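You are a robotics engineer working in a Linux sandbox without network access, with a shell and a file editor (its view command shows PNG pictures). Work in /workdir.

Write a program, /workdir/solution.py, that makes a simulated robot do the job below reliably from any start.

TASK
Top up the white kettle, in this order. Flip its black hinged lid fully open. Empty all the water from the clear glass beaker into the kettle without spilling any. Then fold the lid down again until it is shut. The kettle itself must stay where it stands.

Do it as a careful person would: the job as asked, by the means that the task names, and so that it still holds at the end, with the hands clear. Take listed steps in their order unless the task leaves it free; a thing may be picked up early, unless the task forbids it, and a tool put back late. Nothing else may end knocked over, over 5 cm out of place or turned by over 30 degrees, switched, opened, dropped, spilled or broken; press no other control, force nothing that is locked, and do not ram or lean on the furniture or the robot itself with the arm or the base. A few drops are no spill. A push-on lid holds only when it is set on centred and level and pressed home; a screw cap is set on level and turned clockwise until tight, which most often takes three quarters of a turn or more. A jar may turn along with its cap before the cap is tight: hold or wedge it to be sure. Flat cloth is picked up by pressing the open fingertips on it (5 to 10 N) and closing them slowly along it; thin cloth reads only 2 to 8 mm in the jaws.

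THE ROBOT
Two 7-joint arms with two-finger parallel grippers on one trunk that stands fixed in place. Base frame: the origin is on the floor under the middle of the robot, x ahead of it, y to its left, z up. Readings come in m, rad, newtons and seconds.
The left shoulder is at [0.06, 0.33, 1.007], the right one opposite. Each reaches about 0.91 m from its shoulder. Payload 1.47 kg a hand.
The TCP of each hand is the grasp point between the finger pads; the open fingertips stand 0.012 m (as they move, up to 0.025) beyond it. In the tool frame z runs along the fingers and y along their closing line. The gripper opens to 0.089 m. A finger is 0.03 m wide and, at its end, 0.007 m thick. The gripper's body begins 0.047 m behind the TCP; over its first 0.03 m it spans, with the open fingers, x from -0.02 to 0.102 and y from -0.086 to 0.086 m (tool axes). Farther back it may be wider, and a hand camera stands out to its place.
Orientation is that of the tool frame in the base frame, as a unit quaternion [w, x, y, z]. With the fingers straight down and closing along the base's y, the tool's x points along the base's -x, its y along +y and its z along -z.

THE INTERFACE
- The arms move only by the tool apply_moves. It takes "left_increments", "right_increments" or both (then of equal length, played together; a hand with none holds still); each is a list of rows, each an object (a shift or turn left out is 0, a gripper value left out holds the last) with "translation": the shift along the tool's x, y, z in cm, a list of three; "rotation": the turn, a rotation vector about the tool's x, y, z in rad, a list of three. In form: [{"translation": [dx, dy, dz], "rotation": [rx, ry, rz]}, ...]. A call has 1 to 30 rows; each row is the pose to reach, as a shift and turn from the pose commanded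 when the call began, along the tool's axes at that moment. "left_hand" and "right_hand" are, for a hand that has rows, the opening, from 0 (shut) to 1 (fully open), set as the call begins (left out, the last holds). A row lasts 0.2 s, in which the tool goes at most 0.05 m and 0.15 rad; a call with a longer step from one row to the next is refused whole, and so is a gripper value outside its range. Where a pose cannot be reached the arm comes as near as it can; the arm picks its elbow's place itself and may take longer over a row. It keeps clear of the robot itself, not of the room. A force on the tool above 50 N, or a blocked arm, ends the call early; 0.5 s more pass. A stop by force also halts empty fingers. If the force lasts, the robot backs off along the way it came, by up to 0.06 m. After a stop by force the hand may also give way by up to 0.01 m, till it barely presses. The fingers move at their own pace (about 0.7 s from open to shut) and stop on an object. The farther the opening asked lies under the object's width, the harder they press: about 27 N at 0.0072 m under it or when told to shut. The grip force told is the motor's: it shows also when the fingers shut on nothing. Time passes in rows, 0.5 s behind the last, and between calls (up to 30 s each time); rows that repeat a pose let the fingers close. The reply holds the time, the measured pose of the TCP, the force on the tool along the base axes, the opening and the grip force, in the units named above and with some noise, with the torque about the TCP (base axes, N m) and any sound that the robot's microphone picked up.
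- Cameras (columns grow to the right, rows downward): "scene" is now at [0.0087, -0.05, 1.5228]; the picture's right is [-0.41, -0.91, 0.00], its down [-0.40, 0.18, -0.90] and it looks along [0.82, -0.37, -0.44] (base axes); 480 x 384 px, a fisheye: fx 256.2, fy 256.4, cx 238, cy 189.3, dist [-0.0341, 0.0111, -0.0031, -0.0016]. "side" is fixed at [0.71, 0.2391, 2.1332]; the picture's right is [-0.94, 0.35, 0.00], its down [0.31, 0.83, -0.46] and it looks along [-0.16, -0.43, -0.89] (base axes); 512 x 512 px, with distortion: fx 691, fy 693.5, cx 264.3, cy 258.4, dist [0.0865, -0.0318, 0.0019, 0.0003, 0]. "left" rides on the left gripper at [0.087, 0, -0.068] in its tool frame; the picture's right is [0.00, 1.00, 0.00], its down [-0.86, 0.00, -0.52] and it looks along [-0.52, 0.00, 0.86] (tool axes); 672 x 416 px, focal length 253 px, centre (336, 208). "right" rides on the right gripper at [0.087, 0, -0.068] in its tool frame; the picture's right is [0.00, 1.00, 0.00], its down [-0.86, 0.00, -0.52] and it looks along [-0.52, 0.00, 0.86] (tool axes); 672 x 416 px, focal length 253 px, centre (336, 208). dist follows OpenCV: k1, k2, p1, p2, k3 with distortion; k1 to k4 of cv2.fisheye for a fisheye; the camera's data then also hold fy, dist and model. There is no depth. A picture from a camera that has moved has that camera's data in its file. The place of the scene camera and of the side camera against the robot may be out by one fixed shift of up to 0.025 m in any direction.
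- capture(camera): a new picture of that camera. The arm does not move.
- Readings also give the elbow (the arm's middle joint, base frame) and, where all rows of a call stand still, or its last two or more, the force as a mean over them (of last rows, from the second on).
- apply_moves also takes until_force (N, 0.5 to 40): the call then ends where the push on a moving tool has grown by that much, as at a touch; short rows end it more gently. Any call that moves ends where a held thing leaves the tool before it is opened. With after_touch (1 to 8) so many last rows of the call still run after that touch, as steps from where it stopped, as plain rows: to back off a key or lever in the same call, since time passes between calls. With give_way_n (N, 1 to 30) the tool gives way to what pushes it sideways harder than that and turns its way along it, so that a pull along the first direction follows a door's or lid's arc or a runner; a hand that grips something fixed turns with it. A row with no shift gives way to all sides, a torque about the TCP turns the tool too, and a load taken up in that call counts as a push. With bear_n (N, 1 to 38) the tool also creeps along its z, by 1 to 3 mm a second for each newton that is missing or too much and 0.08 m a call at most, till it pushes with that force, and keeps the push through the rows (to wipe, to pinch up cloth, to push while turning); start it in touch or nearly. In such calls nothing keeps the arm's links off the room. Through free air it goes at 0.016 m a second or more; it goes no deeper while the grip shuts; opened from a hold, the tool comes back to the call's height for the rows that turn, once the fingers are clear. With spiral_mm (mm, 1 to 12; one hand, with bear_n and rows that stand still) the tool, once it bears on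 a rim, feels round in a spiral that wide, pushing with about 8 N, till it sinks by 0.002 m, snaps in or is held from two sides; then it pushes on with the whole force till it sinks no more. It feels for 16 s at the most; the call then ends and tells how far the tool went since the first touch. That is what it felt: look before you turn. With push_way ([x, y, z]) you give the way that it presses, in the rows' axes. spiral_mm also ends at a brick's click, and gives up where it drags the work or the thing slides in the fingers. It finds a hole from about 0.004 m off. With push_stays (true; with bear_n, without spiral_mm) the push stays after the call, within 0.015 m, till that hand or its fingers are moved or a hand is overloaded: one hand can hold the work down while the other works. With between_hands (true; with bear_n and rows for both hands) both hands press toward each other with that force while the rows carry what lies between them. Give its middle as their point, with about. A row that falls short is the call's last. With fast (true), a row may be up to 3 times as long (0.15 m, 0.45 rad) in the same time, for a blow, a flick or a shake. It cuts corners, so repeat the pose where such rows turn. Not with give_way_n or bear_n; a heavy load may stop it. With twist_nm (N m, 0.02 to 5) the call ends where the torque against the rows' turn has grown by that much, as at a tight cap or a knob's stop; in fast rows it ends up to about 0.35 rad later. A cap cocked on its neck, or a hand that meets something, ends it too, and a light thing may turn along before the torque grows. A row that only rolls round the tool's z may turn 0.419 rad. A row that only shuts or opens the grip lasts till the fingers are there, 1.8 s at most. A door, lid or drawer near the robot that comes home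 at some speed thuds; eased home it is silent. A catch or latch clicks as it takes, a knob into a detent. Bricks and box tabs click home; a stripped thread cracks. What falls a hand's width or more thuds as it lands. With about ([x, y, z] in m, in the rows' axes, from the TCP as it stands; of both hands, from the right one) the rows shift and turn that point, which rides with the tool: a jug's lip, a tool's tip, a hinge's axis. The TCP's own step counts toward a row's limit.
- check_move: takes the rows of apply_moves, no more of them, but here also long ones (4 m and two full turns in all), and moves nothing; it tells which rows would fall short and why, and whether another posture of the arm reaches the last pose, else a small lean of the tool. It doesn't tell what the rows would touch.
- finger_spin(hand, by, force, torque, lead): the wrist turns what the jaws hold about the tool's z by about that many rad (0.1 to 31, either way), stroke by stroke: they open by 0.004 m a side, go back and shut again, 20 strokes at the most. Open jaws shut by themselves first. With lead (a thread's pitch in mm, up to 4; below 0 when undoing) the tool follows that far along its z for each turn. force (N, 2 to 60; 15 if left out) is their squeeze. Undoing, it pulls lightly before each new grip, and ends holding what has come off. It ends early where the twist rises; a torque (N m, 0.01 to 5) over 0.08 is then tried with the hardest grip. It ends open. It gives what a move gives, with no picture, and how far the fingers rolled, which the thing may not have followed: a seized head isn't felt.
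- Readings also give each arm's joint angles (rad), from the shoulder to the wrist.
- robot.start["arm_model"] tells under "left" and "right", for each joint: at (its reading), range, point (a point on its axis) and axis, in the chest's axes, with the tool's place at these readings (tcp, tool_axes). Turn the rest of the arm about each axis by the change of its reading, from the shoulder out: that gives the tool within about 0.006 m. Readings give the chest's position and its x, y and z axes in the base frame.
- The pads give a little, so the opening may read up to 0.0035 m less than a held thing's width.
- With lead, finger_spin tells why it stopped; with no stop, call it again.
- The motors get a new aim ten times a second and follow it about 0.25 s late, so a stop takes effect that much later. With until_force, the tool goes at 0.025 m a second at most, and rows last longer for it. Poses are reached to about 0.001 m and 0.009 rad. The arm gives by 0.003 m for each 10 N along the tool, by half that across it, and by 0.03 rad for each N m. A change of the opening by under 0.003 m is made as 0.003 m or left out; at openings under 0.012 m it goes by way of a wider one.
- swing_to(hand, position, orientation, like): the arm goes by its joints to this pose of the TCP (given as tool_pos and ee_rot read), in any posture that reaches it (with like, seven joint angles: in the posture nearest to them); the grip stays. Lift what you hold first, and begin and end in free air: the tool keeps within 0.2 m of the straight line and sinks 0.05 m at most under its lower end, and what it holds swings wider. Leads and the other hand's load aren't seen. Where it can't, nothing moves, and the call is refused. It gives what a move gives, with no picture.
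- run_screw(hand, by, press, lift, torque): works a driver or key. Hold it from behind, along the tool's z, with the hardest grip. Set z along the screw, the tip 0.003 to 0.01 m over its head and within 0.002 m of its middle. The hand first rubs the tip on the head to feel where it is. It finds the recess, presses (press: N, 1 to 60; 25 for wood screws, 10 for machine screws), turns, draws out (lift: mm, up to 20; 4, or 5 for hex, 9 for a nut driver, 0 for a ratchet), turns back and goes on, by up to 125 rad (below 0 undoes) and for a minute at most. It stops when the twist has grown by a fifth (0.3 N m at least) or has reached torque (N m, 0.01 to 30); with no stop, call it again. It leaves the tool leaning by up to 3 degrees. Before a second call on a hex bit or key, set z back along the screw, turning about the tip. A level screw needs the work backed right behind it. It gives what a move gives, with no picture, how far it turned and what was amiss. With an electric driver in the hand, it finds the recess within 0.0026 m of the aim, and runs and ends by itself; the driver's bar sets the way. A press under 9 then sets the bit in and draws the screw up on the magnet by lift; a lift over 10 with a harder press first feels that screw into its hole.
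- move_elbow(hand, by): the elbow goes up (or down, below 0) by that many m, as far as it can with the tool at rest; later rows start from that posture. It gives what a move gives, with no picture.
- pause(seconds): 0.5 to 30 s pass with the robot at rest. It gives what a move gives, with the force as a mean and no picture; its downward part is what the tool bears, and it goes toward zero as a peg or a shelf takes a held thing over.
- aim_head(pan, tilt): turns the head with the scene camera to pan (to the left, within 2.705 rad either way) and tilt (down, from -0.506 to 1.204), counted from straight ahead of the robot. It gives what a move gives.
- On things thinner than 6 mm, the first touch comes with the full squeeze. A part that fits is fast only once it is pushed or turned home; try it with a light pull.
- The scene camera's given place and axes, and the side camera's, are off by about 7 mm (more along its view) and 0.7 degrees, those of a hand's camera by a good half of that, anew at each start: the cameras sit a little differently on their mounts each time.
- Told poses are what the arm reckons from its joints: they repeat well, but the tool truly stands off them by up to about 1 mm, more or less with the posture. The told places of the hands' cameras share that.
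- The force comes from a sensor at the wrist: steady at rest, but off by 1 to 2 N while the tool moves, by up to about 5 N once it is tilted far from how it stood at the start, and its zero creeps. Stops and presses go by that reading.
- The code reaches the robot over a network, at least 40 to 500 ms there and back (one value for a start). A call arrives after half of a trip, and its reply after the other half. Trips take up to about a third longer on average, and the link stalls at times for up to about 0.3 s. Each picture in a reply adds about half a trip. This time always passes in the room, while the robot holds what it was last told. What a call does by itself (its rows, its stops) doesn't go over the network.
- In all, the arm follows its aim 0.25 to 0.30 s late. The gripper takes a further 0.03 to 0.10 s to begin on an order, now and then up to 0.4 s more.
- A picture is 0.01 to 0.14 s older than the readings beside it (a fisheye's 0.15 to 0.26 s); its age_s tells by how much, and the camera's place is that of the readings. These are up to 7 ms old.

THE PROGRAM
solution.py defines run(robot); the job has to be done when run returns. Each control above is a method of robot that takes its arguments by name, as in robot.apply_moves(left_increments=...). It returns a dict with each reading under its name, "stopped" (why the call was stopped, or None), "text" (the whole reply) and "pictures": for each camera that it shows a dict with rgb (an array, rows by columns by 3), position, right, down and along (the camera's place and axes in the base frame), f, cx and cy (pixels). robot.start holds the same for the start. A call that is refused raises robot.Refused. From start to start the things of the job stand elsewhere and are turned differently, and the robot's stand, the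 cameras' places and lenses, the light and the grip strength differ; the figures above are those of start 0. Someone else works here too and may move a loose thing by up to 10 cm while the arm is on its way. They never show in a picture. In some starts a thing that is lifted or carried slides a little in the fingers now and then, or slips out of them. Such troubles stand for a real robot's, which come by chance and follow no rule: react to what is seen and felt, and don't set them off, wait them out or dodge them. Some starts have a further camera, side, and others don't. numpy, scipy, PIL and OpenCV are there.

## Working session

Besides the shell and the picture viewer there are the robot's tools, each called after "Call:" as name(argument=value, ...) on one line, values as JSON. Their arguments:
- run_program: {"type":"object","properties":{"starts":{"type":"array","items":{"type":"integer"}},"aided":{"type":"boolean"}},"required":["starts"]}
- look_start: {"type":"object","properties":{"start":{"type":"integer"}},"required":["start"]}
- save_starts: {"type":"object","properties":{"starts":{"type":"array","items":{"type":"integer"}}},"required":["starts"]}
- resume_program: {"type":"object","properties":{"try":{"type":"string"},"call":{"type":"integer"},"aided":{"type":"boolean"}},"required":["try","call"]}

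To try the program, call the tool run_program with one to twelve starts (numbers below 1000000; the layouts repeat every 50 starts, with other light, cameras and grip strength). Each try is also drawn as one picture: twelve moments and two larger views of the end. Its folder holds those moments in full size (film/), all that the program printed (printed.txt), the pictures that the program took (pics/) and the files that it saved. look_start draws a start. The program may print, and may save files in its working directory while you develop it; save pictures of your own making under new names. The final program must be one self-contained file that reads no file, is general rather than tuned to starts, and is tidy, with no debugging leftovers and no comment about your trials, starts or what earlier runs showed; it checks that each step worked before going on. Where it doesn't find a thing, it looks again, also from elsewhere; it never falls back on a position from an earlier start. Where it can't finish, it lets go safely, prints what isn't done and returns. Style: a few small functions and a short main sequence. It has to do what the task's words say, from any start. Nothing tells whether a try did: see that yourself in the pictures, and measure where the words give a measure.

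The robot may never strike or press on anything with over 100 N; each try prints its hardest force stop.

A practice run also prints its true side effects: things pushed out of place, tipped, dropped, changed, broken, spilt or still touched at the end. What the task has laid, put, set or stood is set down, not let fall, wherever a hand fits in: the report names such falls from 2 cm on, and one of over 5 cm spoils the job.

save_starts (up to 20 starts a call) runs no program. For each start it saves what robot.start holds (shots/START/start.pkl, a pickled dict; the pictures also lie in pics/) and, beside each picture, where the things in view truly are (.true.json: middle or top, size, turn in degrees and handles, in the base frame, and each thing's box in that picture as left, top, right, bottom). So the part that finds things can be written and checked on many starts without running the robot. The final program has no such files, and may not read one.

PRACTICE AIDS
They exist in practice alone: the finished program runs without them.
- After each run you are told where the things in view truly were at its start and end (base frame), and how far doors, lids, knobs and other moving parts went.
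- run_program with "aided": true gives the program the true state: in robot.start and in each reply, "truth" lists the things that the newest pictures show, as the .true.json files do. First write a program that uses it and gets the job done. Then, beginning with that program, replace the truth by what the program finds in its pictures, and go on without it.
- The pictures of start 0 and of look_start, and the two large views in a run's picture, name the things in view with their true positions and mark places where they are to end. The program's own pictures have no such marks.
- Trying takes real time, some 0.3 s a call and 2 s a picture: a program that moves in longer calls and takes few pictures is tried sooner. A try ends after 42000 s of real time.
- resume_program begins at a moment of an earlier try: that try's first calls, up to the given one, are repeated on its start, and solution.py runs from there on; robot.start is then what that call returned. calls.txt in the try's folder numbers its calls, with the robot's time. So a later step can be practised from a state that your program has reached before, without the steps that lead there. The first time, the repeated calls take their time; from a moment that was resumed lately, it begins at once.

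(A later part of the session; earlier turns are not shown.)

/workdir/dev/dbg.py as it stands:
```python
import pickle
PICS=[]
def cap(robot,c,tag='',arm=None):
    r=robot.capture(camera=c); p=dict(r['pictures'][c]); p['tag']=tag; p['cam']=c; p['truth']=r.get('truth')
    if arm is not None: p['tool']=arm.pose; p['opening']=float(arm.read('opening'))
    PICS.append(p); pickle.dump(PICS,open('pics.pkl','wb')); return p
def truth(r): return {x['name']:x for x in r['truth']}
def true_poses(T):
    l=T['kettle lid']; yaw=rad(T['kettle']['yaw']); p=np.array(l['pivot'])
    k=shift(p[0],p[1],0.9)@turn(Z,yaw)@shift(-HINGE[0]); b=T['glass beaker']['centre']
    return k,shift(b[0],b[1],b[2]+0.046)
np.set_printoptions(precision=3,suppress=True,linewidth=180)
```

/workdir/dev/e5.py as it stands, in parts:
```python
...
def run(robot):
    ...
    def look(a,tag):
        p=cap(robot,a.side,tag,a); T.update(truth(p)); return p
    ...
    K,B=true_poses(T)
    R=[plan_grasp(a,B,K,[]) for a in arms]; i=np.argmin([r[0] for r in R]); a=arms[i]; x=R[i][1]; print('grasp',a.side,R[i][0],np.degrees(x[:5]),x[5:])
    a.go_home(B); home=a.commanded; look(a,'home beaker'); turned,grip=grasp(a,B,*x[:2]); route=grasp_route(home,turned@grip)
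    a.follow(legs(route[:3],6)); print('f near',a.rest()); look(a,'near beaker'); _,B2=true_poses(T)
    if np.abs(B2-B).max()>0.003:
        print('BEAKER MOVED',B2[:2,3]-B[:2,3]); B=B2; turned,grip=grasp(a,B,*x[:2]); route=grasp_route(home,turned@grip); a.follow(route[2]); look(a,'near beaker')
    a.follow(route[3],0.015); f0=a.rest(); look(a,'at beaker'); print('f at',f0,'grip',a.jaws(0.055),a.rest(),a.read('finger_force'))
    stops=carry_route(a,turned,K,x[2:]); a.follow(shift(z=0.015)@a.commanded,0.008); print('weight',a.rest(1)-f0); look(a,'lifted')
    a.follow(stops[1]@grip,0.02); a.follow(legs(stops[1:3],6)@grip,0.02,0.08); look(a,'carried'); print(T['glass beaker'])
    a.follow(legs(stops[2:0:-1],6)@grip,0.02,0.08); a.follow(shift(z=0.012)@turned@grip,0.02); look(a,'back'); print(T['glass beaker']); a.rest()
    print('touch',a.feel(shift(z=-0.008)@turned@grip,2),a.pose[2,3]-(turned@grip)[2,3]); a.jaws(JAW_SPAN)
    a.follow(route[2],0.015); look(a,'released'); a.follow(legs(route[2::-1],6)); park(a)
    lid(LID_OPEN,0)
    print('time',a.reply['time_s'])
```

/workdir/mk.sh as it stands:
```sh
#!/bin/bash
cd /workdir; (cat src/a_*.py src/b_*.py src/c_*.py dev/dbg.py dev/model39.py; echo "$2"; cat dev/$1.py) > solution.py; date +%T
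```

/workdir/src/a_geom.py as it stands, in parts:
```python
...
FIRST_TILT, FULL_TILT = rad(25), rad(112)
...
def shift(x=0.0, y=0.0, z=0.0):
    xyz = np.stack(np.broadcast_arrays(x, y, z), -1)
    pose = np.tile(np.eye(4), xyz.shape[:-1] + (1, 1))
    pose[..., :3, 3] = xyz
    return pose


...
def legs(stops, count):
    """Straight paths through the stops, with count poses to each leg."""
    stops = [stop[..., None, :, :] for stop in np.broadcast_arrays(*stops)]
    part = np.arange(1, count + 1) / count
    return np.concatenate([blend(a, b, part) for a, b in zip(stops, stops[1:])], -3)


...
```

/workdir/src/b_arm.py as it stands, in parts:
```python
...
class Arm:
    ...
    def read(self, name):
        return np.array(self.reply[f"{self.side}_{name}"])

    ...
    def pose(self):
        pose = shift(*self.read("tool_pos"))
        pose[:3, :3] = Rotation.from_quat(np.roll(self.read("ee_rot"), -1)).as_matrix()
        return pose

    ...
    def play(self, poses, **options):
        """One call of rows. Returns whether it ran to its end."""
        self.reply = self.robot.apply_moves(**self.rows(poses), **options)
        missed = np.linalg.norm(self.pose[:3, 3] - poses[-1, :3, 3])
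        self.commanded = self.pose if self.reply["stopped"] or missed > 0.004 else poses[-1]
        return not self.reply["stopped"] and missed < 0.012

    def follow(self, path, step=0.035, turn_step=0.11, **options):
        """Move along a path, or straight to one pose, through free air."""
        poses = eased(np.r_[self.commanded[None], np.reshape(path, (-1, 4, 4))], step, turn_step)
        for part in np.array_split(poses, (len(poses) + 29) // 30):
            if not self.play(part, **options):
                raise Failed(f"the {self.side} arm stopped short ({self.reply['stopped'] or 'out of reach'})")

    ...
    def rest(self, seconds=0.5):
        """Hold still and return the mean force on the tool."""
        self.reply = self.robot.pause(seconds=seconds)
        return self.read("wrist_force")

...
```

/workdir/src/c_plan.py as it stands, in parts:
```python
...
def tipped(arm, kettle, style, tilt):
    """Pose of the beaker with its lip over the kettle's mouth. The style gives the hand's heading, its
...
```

Call:
run_program(starts=[0,2,4,6,7,13,20,21,28,33,36,37], aided=true)

```text
start 0: the program ran to its end; ended at 229 s after 119 calls; force stops 0; side effects: none; picture: runs/014_start0/film.png
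truly, at the start (base frame, m): kettle lid middle [0.595, -0.137, 1.099], turned to -0.0 degrees (shut 0.0, open 82.0); glass beaker middle [0.782, -0.497, 0.946], turned -134.0 degrees; kettle middle [0.621, -0.126, 0.998], turned 25.0 degrees
truly, at the end (base frame, m): kettle lid middle [0.593, -0.137, 1.099], turned to -0.0 degrees (shut 0.0, open 82.0); glass beaker middle [0.783, -0.495, 0.946], turned -134.0 degrees; kettle middle [0.619, -0.126, 0.998], turned 24.0 degrees
truly, parts that move: kettle lid turns from 0 (shut) to 82 (open) degrees: -0 at the start, -0 to 81.8 on the way, -0 at the end; kettle switch turns from 0 (shut) to 14 (open) degrees: -0 at the start, -0 to -0 on the way, 0 at the end; tube crimper lever turns from -50 (shut) to 0 (open) degrees: -50 at the start, -50 to -50 on the way, -50 at the end; compounding scale tare key slides from 0 (shut) to 2 (open) mm: -0 at the start, -0 to -0 on the way, -0 at the end; tube crimper front jaw slides from -40 (shut) to 1 (open) mm: -33.2 at the start, -33.2 to -33.2 on the way, -33.2 at the end; tube crimper rear jaw slides from -40 (shut) to 1 (open) mm: -33.2 at the start, -33.2 to -33.2 on the way, -33.2 at the end
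SWING FAIL right [-0.3  -0.65  0.    1.75  0.    1.55  0.  ] [-1.55  -0.838  0.391  1.695  0.703  1.827 -0.606]
lid left 0.008283759968120552 [-81.383  27.234  24.415] 0.22453672618048048
grip 0.0235 [-1.2 -0.7  0. ]
lift [ 0.1 -0.1 -1.2 -1.2 -2.2 -4.4 -8.2 -8.  -9.2  1.4  1.9  1.5  2.6  2.4]
open [-0.8 -3.5  5.5]
81.8
grasp right 2.066095913516793 [-18.763  25.442 -28.718   5.44  -37.383] [ 0.018 -0.018 -0.018 -0.028  0.067]
f near [-0.2 -0.3 -0.1]
f at [-0.1 -0.1 -0.1] grip 0.0689 [ 0.5 -0.3  0.1] 26.2
weight [ 0.  -0.1 -2.1]
{'name': 'glass beaker', 'centre': [0.528, -0.132, 1.229], 'size': [0.072, 0.07, 0.092], 'yaw': -115.0, 'tilt': 0, 'foot_top_z': [1.182, 1.275]}
{'name': 'glass beaker', 'centre': [0.782, -0.495, 0.955], 'size': [0.072, 0.07, 0.092], 'yaw': -134.0, 'tilt': 1, 'foot_top_z': [0.909, 1.002]}
touch True 0.0036522404335880276
lid left 0.10248532023650968 [-83.413  21.213  19.744] 0.056944680126231814
grip 0.0235 [-0.9  0.  -5.6]
click at -4.0 click
press [ 3.6  2.8  3.5  3.9  4.2  4.2  5.   5.7  6.   6.3  6.8  7.   7.9 10.4 10.5]
-0.0
time 173.1

start 2: the program ran to its end; ended at 205 s after 113 calls; force stops 0; side effects: none; picture: runs/014_start2/film.png
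truly, at the start (base frame, m): kettle lid middle [0.593, 0.132, 1.099], turned to -0.0 degrees (shut 0.0, open 82.0); glass beaker middle [0.627, -0.128, 0.946], turned -172.0 degrees; kettle middle [0.566, 0.141, 0.998], turned 163.0 degrees
truly, at the end (base frame, m): kettle lid middle [0.593, 0.132, 1.099], turned to -0.0 degrees (shut 0.0, open 82.0); glass beaker middle [0.627, -0.13, 0.946], turned -173.0 degrees; kettle middle [0.567, 0.141, 0.998], turned 163.0 degrees
truly, parts that move: kettle lid turns from 0 (shut) to 82 (open) degrees: -0 at the start, -0 to 82 on the way, -0 at the end; kettle switch turns from 0 (shut) to 14 (open) degrees: -0 at the start, -0 to -0 on the way, 0 at the end; compounding scale tare key slides from 0 (shut) to 2 (open) mm: -0 at the start, -0 to -0 on the way, -0 at the end
SWING FAIL left [-0.3  -0.65  0.    1.75  0.    1.55  0.  ] [-1.548 -0.838  0.389  1.695  0.703  1.826 -0.602]
SWING FAIL right [-0.3  -0.65  0.    1.75  0.    1.55  0.  ] [-1.548 -0.836  0.389  1.695  0.702  1.827 -0.607]
lid right 0.09587224747955493 [-149.07    52.923   62.278] 0.10623198452837479
grip 0.0237 [-0.8 -2.2  0.8]
lift [ 0.   0.  -2.2 -3.1 -3.1 -5.2  0.3  1.1  0.6  0.  -0.5 -0.9 -0.3 -0.4]
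open [ 2.9 -0.9  2.3]
82.0
grasp left 5.872731809804572 [ 34.559  26.257 -62.577   2.805 -31.948] [ 0.13  -0.018  0.042 -0.023  0.049]
f near [0.  0.4 0. ]
f at [-0.1  0.4  0.3] grip 0.0705 [0.2 1.1 1.3] 27.8
weight [-0.1 -0.2 -1.9]
{'name': 'glass beaker', 'centre': [0.677, 0.148, 1.21], 'size': [0.072, 0.07, 0.092], 'yaw': 107.0, 'tilt': 0, 'foot_top_z': [1.164, 1.256]}
{'name': 'glass beaker', 'centre': [0.627, -0.13, 0.957], 'size': [0.072, 0.07, 0.092], 'yaw': -173.0, 'tilt': 0, 'foot_top_z': [0.911, 1.003]}
touch True 0.0001573146419208138
lid right 0.08605081709568856 [-62.438  21.578  27.239] 0.1672975525474454
grip 0.0237 [-0.3 -0.5 -0.1]
click at -0.5 click
press [1.9 2.5 2.  3.3 2.7 2.5 3.4 3. ]
-0.0
time 161.1

start 4: the program ran to its end; ended at 210 s after 118 calls; force stops 0; side effects: none; picture: runs/014_start4/film.png
truly, at the start (base frame, m): kettle lid middle [0.596, 0.255, 1.099], turned to -0.0 degrees (shut 0.0, open 82.0); glass beaker middle [0.704, -0.018, 0.946], turned -105.0 degrees; kettle middle [0.606, 0.281, 0.998], turned 69.0 degrees
truly, at the end (base frame, m): kettle lid middle [0.595, 0.254, 1.099], turned to -0.0 degrees (shut 0.0, open 82.0); glass beaker middle [0.704, -0.02, 0.946], turned -106.0 degrees; kettle middle [0.606, 0.28, 0.998], turned 68.0 degrees
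truly, parts that move: kettle lid turns from 0 (shut) to 82 (open) degrees: -0 at the start, -0 to 82 on the way, -0 at the end; kettle switch turns from 0 (shut) to 14 (open) degrees: -0 at the start, -0 to -0 on the way, 0 at the end; compounding scale tare key slides from 0 (shut) to 2 (open) mm: -0 at the start, -0 to -0 on the way, -0 at the end; capsule caps slides from 0 (shut) to 6 (open) mm: 0 at the start, 0 to 0 on the way, 0 at the end
SWING FAIL left [-0.3  -0.65  0.    1.75  0.    1.55  0.  ] [-1.546 -0.834  0.387  1.693  0.702  1.827 -0.607]
SWING FAIL right [-0.3  -0.65  0.    1.75  0.    1.55  0.  ] [-1.546 -0.836  0.389  1.693  0.702  1.827 -0.606]
lid left 3.5222337359538546e-07 [-65.684  36.584  36.564] 0.4873989099995924
grip 0.0238 [-0.7  3.5  2.6]
lift [ 1.4  0.7 -1.7 -2.8 -5.6 -8.  -8.7 -8.7 -9.8 -1.8  3.1  3.1  3.   3.4]
open [-1.3 -0.5  4.4]
82.0
grasp left 2.1853460076340987 [19.312 24.874 85.6    5.39  45.397] [ 0.027 -0.016  0.006  0.021  0.013]
f near [0.1 0.7 0.1]
f at [-0.1  0.6  0.3] grip 0.0698 [0.4 1.  0.8] 28.3
weight [-0.1 -0.2 -2.3]
{'name': 'glass beaker', 'centre': [0.621, 0.216, 1.174], 'size': [0.072, 0.07, 0.092], 'yaw': -23.0, 'tilt': 0, 'foot_top_z': [1.128, 1.22]}
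{'name': 'glass beaker', 'centre': [0.704, -0.02, 0.958], 'size': [0.072, 0.07, 0.092], 'yaw': -106.0, 'tilt': 0, 'foot_top_z': [0.911, 1.004]}
touch True 0.00038683943625295036
lid left 9.939189327662283e-08 [-61.207  49.146  49.157] 0.30610086978870926
grip 0.0238 [-1.9  0.1  0.4]
click at -3.0 click
press [1.5 1.6 1.9 2.6 2.4 2.7 3.6 4.8 4.5 5.6 8.7 9.1 9.7]
-0.0
time 209.8

start 6: the program ran to its end; ended at 193 s after 113 calls; force stops 0; side effects: none; picture: runs/014_start6/film.png
truly, at the start (base frame, m): kettle lid middle [0.659, -0.081, 1.099], turned to -0.0 degrees (shut 0.0, open 82.0); glass beaker middle [0.637, -0.365, 0.946], turned -110.0 degrees; kettle middle [0.631, -0.087, 0.998], turned -168.0 degrees
truly, at the end (base frame, m): kettle lid middle [0.658, -0.081, 1.099], turned to -0.0 degrees (shut 0.0, open 82.0); glass beaker middle [0.636, -0.364, 0.946], turned -109.0 degrees; kettle middle [0.631, -0.087, 0.998], turned -167.0 degrees
truly, parts that move: kettle lid turns from 0 (shut) to 82 (open) degrees: -0 at the start, -0 to 82 on the way, -0 at the end; kettle switch turns from 0 (shut) to 14 (open) degrees: -0 at the start, -0 to -0 on the way, 0 at the end; compounding scale tare key slides from 0 (shut) to 2 (open) mm: -0 at the start, -0 to -0 on the way, -0 at the end
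SWING FAIL right [-0.3  -0.65  0.    1.75  0.    1.55  0.  ] [-1.545 -0.833  0.391  1.691  0.7    1.827 -0.606]
lid left 0.09284993635427759 [158.315  49.38   58.993] 0.4708280577835457
grip 0.0235 [0.5 1.1 0.2]
lift [ 0.2 -0.1 -2.4 -4.4 -4.3 -7.  -0.5  3.6  3.2  1.3  0.7  1.4  1.5  1.3]
open [1.6 0.2 4.9]
82.0
grasp right 5.951748697659095 [23.308 23.087 59.356 -2.212 63.392] [ 0.13  -0.012 -0.061 -0.097  0.007]
f near [-0.3  0.4 -0.2]
f at [-0.9 -0.3  0. ] grip 0.0692 [-0.1 -0.6  0.3] 24.4
weight [ 0.4  0.6 -2.6]
{'name': 'glass beaker', 'centre': [0.652, -0.203, 1.191], 'size': [0.072, 0.07, 0.092], 'yaw': -45.0, 'tilt': 1, 'foot_top_z': [1.144, 1.237]}
{'name': 'glass beaker', 'centre': [0.636, -0.364, 0.948], 'size': [0.072, 0.07, 0.092], 'yaw': -109.0, 'tilt': 2, 'foot_top_z': [0.901, 0.995]}
touch True 0.011300971476670418
lid right 0.1413986084676409 [159.018  47.391  58.852] 0.10749300080161944
grip 0.0241 [-1.2  1.4  1.2]
click at -1.0 click
press [-0.4  1.   0.7  1.8  1.5  2.9  4.8  7.2 10.7]
-0.0
time 193.1

start 7: the program ran to its end; ended at 220 s after 116 calls; force stops 0; side effects: none; picture: runs/014_start7/film.png
truly, at the start (base frame, m): kettle lid middle [0.584, 0.022, 1.099], turned to -0.0 degrees (shut 0.0, open 82.0); glass beaker middle [0.742, -0.189, 0.946], turned 64.0 degrees; kettle middle [0.557, 0.031, 0.998], turned 162.0 degrees
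truly, at the end (base frame, m): kettle lid middle [0.585, 0.022, 1.099], turned to -0.0 degrees (shut 0.0, open 82.0); glass beaker middle [0.742, -0.189, 0.946], turned 64.0 degrees; kettle middle [0.558, 0.031, 0.998], turned 162.0 degrees
truly, parts that move: kettle lid turns from 0 (shut) to 82 (open) degrees: -0 at the start, -0 to 82 on the way, -0 at the end; kettle switch turns from 0 (shut) to 14 (open) degrees: -0 at the start, -0 to -0 on the way, 0 at the end; tube crimper lever turns from -50 (shut) to 0 (open) degrees: -50 at the start, -50 to -50 on the way, -50 at the end; compounding scale tare key slides from 0 (shut) to 2 (open) mm: -0 at the start, -0 to -0 on the way, -0 at the end; tube crimper front jaw slides from -40 (shut) to 1 (open) mm: -33.2 at the start, -33.2 to -33.2 on the way, -33.2 at the end
SWING FAIL left [-0.3  -0.65  0.    1.75  0.    1.55  0.  ] [-1.55  -0.836  0.391  1.691  0.703  1.831 -0.606]
SWING FAIL right [-0.3  -0.65  0.    1.75  0.    1.55  0.  ] [-1.548 -0.833  0.393  1.688  0.7    1.829 -0.602]
lid right 4.649378394977385e-06 [-165.816   61.154   61.225] 0.12069854239712093
grip 0.0237 [ 1.   1.1 -0.4]
lift [-0.1 -0.4 -1.2 -3.6 -0.2  0.8  0.9 -0.1  0.5 -0.1 -0.2  0.   0.   0.2]
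open [0.7 0.7 2.7]
82.0
grasp right 5.478238332529638 [-27.445  21.404  19.182 -18.453  49.462] [ 0.123 -0.012 -0.092 -0.078  0.003]
f near [ 0.5  0.6 -0.5]
f at [ 0.3  0.6 -0.4] grip 0.0693 [ 0.2  1.1 -0.3] 27.7
weight [ 0.  -0.2 -2.2]
{'name': 'glass beaker', 'centre': [0.526, -0.108, 1.188], 'size': [0.072, 0.07, 0.092], 'yaw': 144.0, 'tilt': 0, 'foot_top_z': [1.142, 1.234]}
{'name': 'glass beaker', 'centre': [0.742, -0.19, 0.957], 'size': [0.072, 0.07, 0.092], 'yaw': 64.0, 'tilt': 0, 'foot_top_z': [0.911, 1.004]}
touch True -0.0003252913945992475
lid right 1.0846398059544209e-08 [-75.776  25.801  25.797] 0.05
grip 0.0237 [ 0.6 -0.2 -0.5]
click at -2.0 click
press [-1.6 -1.2 -0.5 -1.3  0.3 -0.1  1.2  1.4  2.3  2.2  2.4]
-0.0
time 219.4

start 13: the program ran to its end; ended at 187 s after 112 calls; force stops 0; side effects: none; picture: runs/014_start13/film.png
truly, at the start (base frame, m): kettle lid middle [0.521, -0.019, 1.099], turned to -0.0 degrees (shut 0.0, open 82.0); glass beaker middle [0.74, -0.209, 0.946], turned -147.0 degrees; kettle middle [0.527, 0.009, 0.998], turned 79.0 degrees
truly, at the end (base frame, m): kettle lid middle [0.52, -0.017, 1.099], turned to -0.0 degrees (shut 0.0, open 82.0); glass beaker middle [0.739, -0.208, 0.946], turned -141.0 degrees; kettle middle [0.526, 0.01, 0.998], turned 78.0 degrees
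truly, parts that move: kettle lid turns from 0 (shut) to 82 (open) degrees: -0 at the start, -0 to 82 on the way, -0 at the end; kettle switch turns from 0 (shut) to 14 (open) degrees: -0 at the start, -0 to -0 on the way, 0 at the end; tube crimper lever turns from -50 (shut) to 0 (open) degrees: -50 at the start, -50 to -50 on the way, -50 at the end; compounding scale tare key slides from 0 (shut) to 2 (open) mm: -0 at the start, -0 to -0 on the way, -0 at the end; tube crimper front jaw slides from -40 (shut) to 1 (open) mm: -33.2 at the start, -33.2 to -33.2 on the way, -33.2 at the end; tube crimper rear jaw slides from -40 (shut) to 1 (open) mm: -33.2 at the start, -33.2 to -33.2 on the way, -33.2 at the end
SWING FAIL right [-0.3  -0.65  0.    1.75  0.    1.55  0.  ] [-1.546 -0.838  0.389  1.695  0.703  1.826 -0.599]
lid left 5.966060884764255e-07 [-68.118  44.285  44.311] 0.09137480110354419
grip 0.0235 [-0.6  0.2  0.3]
lift [-0.6 -3.5 -0.8  2.1  2.6  2.3  2.4  2.3  1.4  0.7  1.   0.5  0.7  0.9]
open [-2.1 -2.5 -0.7]
82.0
grasp right 3.0355472091794753 [33.776 30.998 71.764 25.225 34.881] [ 0.043 -0.017 -0.037  0.002  0.092]
f near [ 0.1 -0.1  0. ]
f at [0.1 0.1 0.2] grip 0.0705 [ 0.1 -0.2  1.3] 28.0
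weight [ 0.  -0.1 -2.3]
{'name': 'glass beaker', 'centre': [0.507, -0.076, 1.253], 'size': [0.072, 0.07, 0.092], 'yaw': -96.0, 'tilt': 1, 'foot_top_z': [1.206, 1.3]}
{'name': 'glass beaker', 'centre': [0.739, -0.207, 0.957], 'size': [0.072, 0.07, 0.092], 'yaw': -142.0, 'tilt': 1, 'foot_top_z': [0.91, 1.003]}
touch True 0.0020005108594143284
lid left 2.04595373065511e-08 [-61.997  60.169  60.174] 0.06938842712587365
grip 0.0235 [-1.6 -0.1  0.6]
click at -0.5 click
press [1.5 2.4 2.4 2.3 3.  3.3 3.2 3.8]
-0.0
time 146.2

start 20: the program ran to its end; ended at 197 s after 115 calls; force stops 0; side effects: none; picture: runs/014_start20/film.png
truly, at the start (base frame, m): kettle lid middle [0.716, 0.231, 1.099], turned to -0.0 degrees (shut 0.0, open 82.0); glass beaker middle [0.563, -0.206, 0.946], turned 159.0 degrees; kettle middle [0.69, 0.24, 0.998], turned 163.0 degrees
truly, at the end (base frame, m): kettle lid middle [0.715, 0.231, 1.099], turned to -0.0 degrees (shut 0.0, open 82.0); glass beaker middle [0.564, -0.204, 0.946], turned 161.0 degrees; kettle middle [0.688, 0.24, 0.998], turned 162.0 degrees
truly, parts that move: kettle lid turns from 0 (shut) to 82 (open) degrees: -0 at the start, -0 to 81.9 on the way, -0 at the end; kettle switch turns from 0 (shut) to 14 (open) degrees: -0 at the start, -0 to -0 on the way, 0 at the end; capsule press lever turns from -50 (shut) to 0 (open) degrees: -50 at the start, -50 to -50 on the way, -50 at the end; capsule press plate slides from -100 (shut) to 2 (open) mm: -96 at the start, -96 to -96 on the way, -96 at the end; compounding scale tare key slides from 0 (shut) to 2 (open) mm: -0 at the start, -0 to -0 on the way, -0 at the end
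SWING FAIL left [-0.3  -0.65  0.    1.75  0.    1.55  0.  ] [-1.546 -0.84   0.386  1.696  0.703  1.826 -0.602]
SWING FAIL right [-0.3  -0.65  0.    1.75  0.    1.55  0.  ] [-1.55  -0.84   0.389  1.696  0.705  1.827 -0.606]
lid left 0.09255651963489128 [200.384  61.467  70.645] 0.34589455373852507
grip 0.0239 [0.1 1.7 0.1]
lift [ 0.  -2.5 -4.8 -5.7 -7.8  1.8  2.1  1.8  1.   1.8  0.9  1.7  0.4  1.1]
open [-0.5  0.2  4.7]
81.9
grasp left 6.488951331154864 [-23.518  23.851  48.671  -9.808  70.997] [ 0.136 -0.015 -0.138 -0.082  0.109]
f near [-0.2 -0.3 -0.4]
f at [-0.3  0.2  0.2] grip 0.0692 [-0.3 -0.6  0.9] 20.9
weight [-0.1 -0.2 -2.4]
{'name': 'glass beaker', 'centre': [0.615, 0.096, 1.265], 'size': [0.072, 0.07, 0.092], 'yaw': -82.0, 'tilt': 1, 'foot_top_z': [1.218, 1.312]}
{'name': 'glass beaker', 'centre': [0.564, -0.204, 0.947], 'size': [0.072, 0.07, 0.092], 'yaw': 161.0, 'tilt': 1, 'foot_top_z': [0.9, 0.994]}
touch True 0.014625944949295033
lid left 0.13087941951251164 [-199.312   49.469   58.539] 0.5976923233754563
grip 0.0239 [0.2 1.6 1.7]
click at -1.5 click
press [0.3 1.3 1.9 2.8 2.5 2.9 4.7 4.3 6.  8. ]
-0.0
time 197.1

start 21: the program ran to its end; ended at 196 s after 117 calls; force stops 0; side effects: none; picture: runs/014_start21/film.png
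truly, at the start (base frame, m): kettle lid middle [0.614, -0.054, 1.099], turned to -0.0 degrees (shut 0.0, open 82.0); glass beaker middle [0.826, -0.493, 0.946], turned 175.0 degrees; kettle middle [0.606, -0.027, 0.998], turned 106.0 degrees
truly, at the end (base frame, m): kettle lid middle [0.612, -0.057, 1.099], turned to -0.0 degrees (shut 0.0, open 82.0); glass beaker middle [0.826, -0.494, 0.946], turned 169.0 degrees; kettle middle [0.605, -0.03, 0.998], turned 105.0 degrees
truly, parts that move: kettle lid turns from 0 (shut) to 82 (open) degrees: -0 at the start, -0 to 82 on the way, -0 at the end; kettle switch turns from 0 (shut) to 14 (open) degrees: -0 at the start, -0 to -0 on the way, 0 at the end; tube crimper lever turns from -50 (shut) to 0 (open) degrees: -50 at the start, -50 to -50 on the way, -50 at the end; tube crimper front jaw slides from -40 (shut) to 1 (open) mm: -33.2 at the start, -33.2 to -33.2 on the way, -33.2 at the end; compounding scale tare key slides from 0 (shut) to 2 (open) mm: -0 at the start, -0 to -0 on the way, -0 at the end; tube crimper rear jaw slides from -40 (shut) to 1 (open) mm: -33.2 at the start, -33.2 to -33.2 on the way, -33.2 at the end
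SWING FAIL right [-0.3  -0.65  0.    1.75  0.    1.55  0.  ] [-1.545 -0.831  0.391  1.688  0.696  1.831 -0.6  ]
lid right 7.774444930687218e-07 [-50.478  33.485  33.514] 0.5599738696151212
grip 0.0235 [-2.2 -3.1 -0.7]
lift [-0.8 -2.1 -2.7 -3.3 -4.4 -4.5 -4.  -6.9 -2.9 -0.7 -1.6 -1.5 -0.8 -0.6]
open [-0.8 -1.9 -1.1]
82.0
grasp right 3.9332459208610784 [-24.262  25.915  51.138  26.716  77.507] [ 0.062 -0.014  0.093 -0.069  0.   ]
f near [-0.5  0.7  0. ]
f at [-0.5  0.7 -0.2] grip 0.0697 [-0.4  1.2  0.2] 24.2
weight [-0.1  0.1 -1.7]
{'name': 'glass beaker', 'centre': [0.747, -0.176, 1.164], 'size': [0.072, 0.07, 0.092], 'yaw': -90.0, 'tilt': 0, 'foot_top_z': [1.117, 1.21]}
{'name': 'glass beaker', 'centre': [0.825, -0.495, 0.957], 'size': [0.072, 0.07, 0.092], 'yaw': 170.0, 'tilt': 1, 'foot_top_z': [0.911, 1.004]}
touch True 0.0012393853834008484
lid right 3.7981280201414874e-07 [-57.847  42.11   42.09 ] 0.3393375645325297
grip 0.0235 [-0.4 -1.8  1.4]
click at -3.0 click
press [-0.7 -0.4  0.4  0.4  0.1  0.8  1.4  1.2  2.2  2.   3.1  3.5  6.4]
-0.0
time 195.9

start 28: the program ran to its end; ended at 191 s after 115 calls; force stops 0; side effects: none; picture: runs/014_start28/film.png
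truly, at the start (base frame, m): kettle lid middle [0.599, 0.365, 1.099], turned to -0.0 degrees (shut 0.0, open 82.0); glass beaker middle [0.567, -0.178, 0.946], turned -108.0 degrees; kettle middle [0.608, 0.339, 0.998], turned -69.0 degrees
truly, at the end (base frame, m): kettle lid middle [0.597, 0.363, 1.099], turned to -0.0 degrees (shut 0.0, open 82.0); glass beaker middle [0.567, -0.179, 0.946], turned -108.0 degrees; kettle middle [0.608, 0.337, 0.998], turned -67.0 degrees
truly, parts that move: kettle lid turns from 0 (shut) to 82 (open) degrees: -0 at the start, -0 to 81.8 on the way, -0 at the end; kettle switch turns from 0 (shut) to 14 (open) degrees: -0 at the start, -0 to -0 on the way, 0 at the end; capsule caps slides from 0 (shut) to 6 (open) mm: 0 at the start, 0 to 0 on the way, 0 at the end; capsule press lever turns from -50 (shut) to 0 (open) degrees: -50 at the start, -50 to -50 on the way, -50 at the end
SWING FAIL left [-0.3  -0.65  0.    1.75  0.    1.55  0.  ] [-1.546 -0.838  0.389  1.695  0.702  1.827 -0.606]
lid left 2.035020741924182e-08 [52.062 32.444 32.44 ] 0.42249187733907695
grip 0.0241 [ 0.2 -0.8 -0.1]
lift [-0.4 -2.8 -3.9 -6.4 -7.6 -9.4 -9.9 -1.   0.4  1.   0.7  1.2  1.3  1. ]
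open [-1.2  2.  -0.2]
81.8
grasp left 3.659185600707148 [ 23.115  24.959 -58.55  -23.19  -66.405] [ 0.049 -0.014  0.094  0.023  0.105]
f near [ 0.2  0.3 -1.1]
f at [ 0.2  0.5 -0.7] grip 0.0703 [ 0.4  0.6 -0.6] 27.8
weight [ 0.1 -0.1 -2.1]
{'name': 'glass beaker', 'centre': [0.7, 0.449, 1.265], 'size': [0.072, 0.07, 0.092], 'yaw': -126.0, 'tilt': 0, 'foot_top_z': [1.219, 1.311]}
{'name': 'glass beaker', 'centre': [0.566, -0.179, 0.958], 'size': [0.072, 0.07, 0.092], 'yaw': -108.0, 'tilt': 0, 'foot_top_z': [0.912, 1.004]}
touch True 6.674628770997337e-05
lid left 2.1839303045386748e-07 [40.081 27.925 27.94 ] 0.38897029012861806
grip 0.0234 [-0.3 -0.8 -0.7]
click at -1.0 click
press [-0.9  0.2  0.3  1.8  1.2  2.5  3.2  7.1  6.5]
-0.0
time 190.5

start 33: the program ran to its end; ended at 216 s after 112 calls; force stops 0; side effects: none; picture: runs/014_start33/film.png
truly, at the start (base frame, m): kettle lid middle [0.673, 0.25, 1.099], turned to -0.0 degrees (shut 0.0, open 82.0); glass beaker middle [0.668, -0.223, 0.946], turned 68.0 degrees; kettle middle [0.699, 0.26, 0.998], turned 23.0 degrees
truly, at the end (base frame, m): kettle lid middle [0.671, 0.249, 1.099], turned to -0.0 degrees (shut 0.0, open 82.0); glass beaker middle [0.668, -0.225, 0.946], turned 68.0 degrees; kettle middle [0.697, 0.259, 0.998], turned 22.0 degrees
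truly, parts that move: kettle lid turns from 0 (shut) to 82 (open) degrees: -0 at the start, -0 to 82 on the way, -0 at the end; kettle switch turns from 0 (shut) to 14 (open) degrees: -0 at the start, -0 to -0 on the way, 0 at the end; capsule press lever turns from -50 (shut) to 0 (open) degrees: -50 at the start, -50 to -50 on the way, -50 at the end; capsule caps slides from 0 (shut) to 6 (open) mm: 0 at the start, 0 to 0 on the way, 0 at the end; capsule press plate slides from -100 (shut) to 2 (open) mm: -96 at the start, -96 to -96 on the way, -96 at the end; compounding scale tare key slides from 0 (shut) to 2 (open) mm: -0 at the start, -0 to -0 on the way, -0 at the end
SWING FAIL left [-0.3  -0.65  0.    1.75  0.    1.55  0.  ] [-1.55  -0.836  0.391  1.691  0.7    1.831 -0.609]
lid left 1.1612753623119838 [-98.467  10.057   6.55 ] 0.2295414240891521
grip 0.0235 [ 1.3 -0.5 -1.2]
lift [-1.2 -1.7 -2.8 -2.6 -5.9 -3.5 -3.8 -3.1 -3.4 -2.7 -2.  -2.4 -2.2 -3.2]
open [-3.2 -0.2 -3.2]
82.0
grasp left 2.1730504475883916 [11.092 20.217 46.2   13.026 36.336] [ 0.019 -0.017 -0.136  0.057  0.005]
f near [-0.6 -0.5 -0.8]
f at [-0.5 -0.4 -0.6] grip 0.0697 [-0.1 -0.1 -0.3] 27.9
weight [ 0.3  0.2 -2.3]
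{'name': 'glass beaker', 'centre': [0.502, 0.253, 1.169], 'size': [0.072, 0.07, 0.092], 'yaw': 130.0, 'tilt': 0, 'foot_top_z': [1.123, 1.215]}
{'name': 'glass beaker', 'centre': [0.667, -0.225, 0.958], 'size': [0.072, 0.07, 0.092], 'yaw': 68.0, 'tilt': 0, 'foot_top_z': [0.912, 1.005]}
touch True -0.0008737930949367367
lid left 1.3184258282847843 [-87.863   6.566   4.791] 0.1966600077602585
grip 0.0235 [-0.8  1.1 -6. ]
click at -0.5 click
press [3.9 3.2 2.3 2.  4.2 3.4 3.7 2.5]
-0.0
time 215.4

start 36: the program ran to its end; ended at 189 s after 114 calls; force stops 0; side effects: none; picture: runs/014_start36/film.png
truly, at the start (base frame, m): kettle lid middle [0.628, -0.106, 1.099], turned to -0.0 degrees (shut 0.0, open 82.0); glass beaker middle [0.588, -0.324, 0.946], turned -180.0 degrees; kettle middle [0.656, -0.114, 0.998], turned -14.0 degrees
truly, at the end (base frame, m): kettle lid middle [0.628, -0.105, 1.099], turned to -0.0 degrees (shut 0.0, open 82.0); glass beaker middle [0.589, -0.321, 0.946], turned 172.0 degrees; kettle middle [0.656, -0.112, 0.998], turned -13.0 degrees
truly, parts that move: kettle lid turns from 0 (shut) to 82 (open) degrees: -0 at the start, -0 to 82 on the way, -0 at the end; kettle switch turns from 0 (shut) to 14 (open) degrees: -0 at the start, -0 to -0 on the way, 0 at the end; compounding scale tare key slides from 0 (shut) to 2 (open) mm: -0 at the start, -0 to -0 on the way, -0 at the end; tube crimper front jaw slides from -40 (shut) to 1 (open) mm: -33.2 at the start, -33.2 to -33.2 on the way, -33.2 at the end
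SWING FAIL right [-0.3  -0.65  0.    1.75  0.    1.55  0.  ] [-1.548 -0.834  0.387  1.691  0.702  1.833 -0.604]
lid right 1.0280869929327157 [94.198 11.383 11.235] 0.363757751565721
grip 0.0234 [1.5 1.4 0.5]
lift [-2.7 -5.1 -1.5 -0.4  0.7  1.2  0.8  1.4  2.6  2.1  3.   1.9  3.3  2.5]
open [-2.4  0.6  0.1]
82.0
grasp right 2.1067907473051135 [-36.01   23.996 -57.72  -21.842 -35.475] [ 0.02  -0.018 -0.    -0.059  0.018]
f near [ 0.1 -0.6  0.4]
f at [ 0.1 -0.9  0.6] grip 0.0703 [-0.2 -0.8  1.6] 27.9
weight [-0.1  0.1 -1.8]
{'name': 'glass beaker', 'centre': [0.583, -0.115, 1.18], 'size': [0.072, 0.07, 0.092], 'yaw': -170.0, 'tilt': 2, 'foot_top_z': [1.132, 1.227]}
{'name': 'glass beaker', 'centre': [0.588, -0.321, 0.954], 'size': [0.072, 0.07, 0.092], 'yaw': 171.0, 'tilt': 2, 'foot_top_z': [0.907, 1.002]}
touch True 0.005492289179862442
lid right 0.6165724662131482 [89.499 11.328 11.018] 0.34969744763413196
grip 0.0234 [-2.4  0.2 -4.1]
click at -1.5 click
press [1.9 2.7 2.6 2.9 3.2 3.4 4.3 4.9 7.5 8.2]
-0.0
time 188.8

start 37: the program ran to its end; ended at 232 s after 117 calls; force stops 0; side effects: none; picture: runs/014_start37/film.png
truly, at the start (base frame, m): kettle lid middle [0.678, 0.191, 1.099], turned to -0.0 degrees (shut 0.0, open 82.0); glass beaker middle [0.837, -0.201, 0.946], turned -134.0 degrees; kettle middle [0.656, 0.208, 0.998], turned 144.0 degrees
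truly, at the end (base frame, m): kettle lid middle [0.677, 0.192, 1.099], turned to -0.0 degrees (shut 0.0, open 82.0); glass beaker middle [0.838, -0.201, 0.946], turned -134.0 degrees; kettle middle [0.655, 0.209, 0.998], turned 144.0 degrees
truly, parts that move: kettle lid turns from 0 (shut) to 82 (open) degrees: -0 at the start, -0 to 82 on the way, -0 at the end; kettle switch turns from 0 (shut) to 14 (open) degrees: -0 at the start, -0 to -0 on the way, 0 at the end; tube crimper lever turns from -50 (shut) to 0 (open) degrees: -50 at the start, -50 to -50 on the way, -50 at the end; compounding scale tare key slides from 0 (shut) to 2 (open) mm: -0 at the start, -0 to -0 on the way, -0 at the end; tube crimper front jaw slides from -40 (shut) to 1 (open) mm: -33.2 at the start, -33.2 to -33.2 on the way, -33.2 at the end
SWING FAIL left [-0.3  -0.65  0.    1.75  0.    1.55  0.  ] [-1.548 -0.836  0.389  1.693  0.7    1.827 -0.602]
SWING FAIL right [-0.3  -0.65  0.    1.75  0.    1.55  0.  ] [-1.546 -0.836  0.389  1.693  0.702  1.829 -0.606]
lid left 0.1461356226364225 [179.633  65.414  76.847] 0.30431749738053787
grip 0.0239 [-0.4 -1.5  0. ]
lift [  0.5  -1.1  -2.9  -4.3  -7.   -8.7 -10.4 -10.4 -15.  -15.4 -14.8   1.6   2.5  -0.3]
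open [-1.3 -1.5  4.7]
82.0
grasp right 5.81778584172106 [17.134 20.738  0.624 -2.436 78.777] [ 0.138 -0.012 -0.023 -0.031  0.   ]
f near [-1.7  1.9 -3. ]
f at [-1.7  1.9 -3.2] grip 0.07 [-1.5  2.7 -2.5] 27.7
weight [ 0.   0.2 -2.1]
{'name': 'glass beaker', 'centre': [0.692, 0.108, 1.203], 'size': [0.072, 0.07, 0.092], 'yaw': -118.0, 'tilt': 0, 'foot_top_z': [1.156, 1.249]}
{'name': 'glass beaker', 'centre': [0.838, -0.201, 0.958], 'size': [0.072, 0.07, 0.092], 'yaw': -134.0, 'tilt': 0, 'foot_top_z': [0.912, 1.004]}
touch True -8.290042547443033e-05
lid left 0.015624805807760546 [-84.546  22.209  22.926] 0.1856722671492808
grip 0.0236 [-0.1 -0.4  0.1]
click at -2.5 click
press [ 0.1  1.1  2.3  2.2  2.7  3.8  4.2  4.9  5.  11.2 15.8 14.9]
-0.0
time 179.1
```

```bash
cd /workdir; python3 - <<'EOF'
s=open('dev/e5.py').read()
i=s.index("    a.follow(stops[1]@grip,0.02)"); j=s.index("    print('touch'")
s=s[:i]+'''    a.follow(stops[1]@grip,0.02); a.follow(legs(stops[1:3],6)@grip,0.02,0.08); look(a,'carried'); print(T['glass beaker'])
    def regrip(grip):
        want=a.pose@np.linalg.inv(grip); c=np.array(T['glass beaker']['centre']); off=c-(want@shift(z=-0.046))[:3,3]; print('off',off)
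        return np.linalg.inv(shift(*off)@want)@a.pose
    grip=regrip(grip); st=x[2:]
    a.follow(legs(stops[2:],6)@grip,0.015,0.06); f1=a.rest(1); look(a,'first'); print(T['glass beaker'])
    n=15; t0=a.reply['time_s']; ok=a.play(np.array([tipped(a,K,st,t)@grip for t in np.linspace(FIRST_TILT,FULL_TILT,n+1)[1:]])); print('poured',ok,a.reply['time_s']-t0,a.reply.get('heard'),a.read('joint angles'))
    a.rest(2.5); look(a,'tipped'); print(T['glass beaker'])
    a.follow([tipped(a,K,st,t)@grip for t in np.linspace(FULL_TILT,FIRST_TILT,12)]); print('lost',a.rest(1)-f1); look(a,'first again')
    a.follow(legs(stops[:0:-1],6)@grip,0.03,0.1); a.follow(shift(z=0.02)@turned@grip,0.02); look(a,'back'); print(T['glass beaker']); print('empty',a.rest(1)-f0)
'''+s[j:]
s=s.replace("shift(z=-0.008)@turned@grip","shift(z=-0.012)@turned@grip")
open('dev/e7.py','w').write(s)
EOF
./mk.sh e7 ""
```

```text
21:37:41
```

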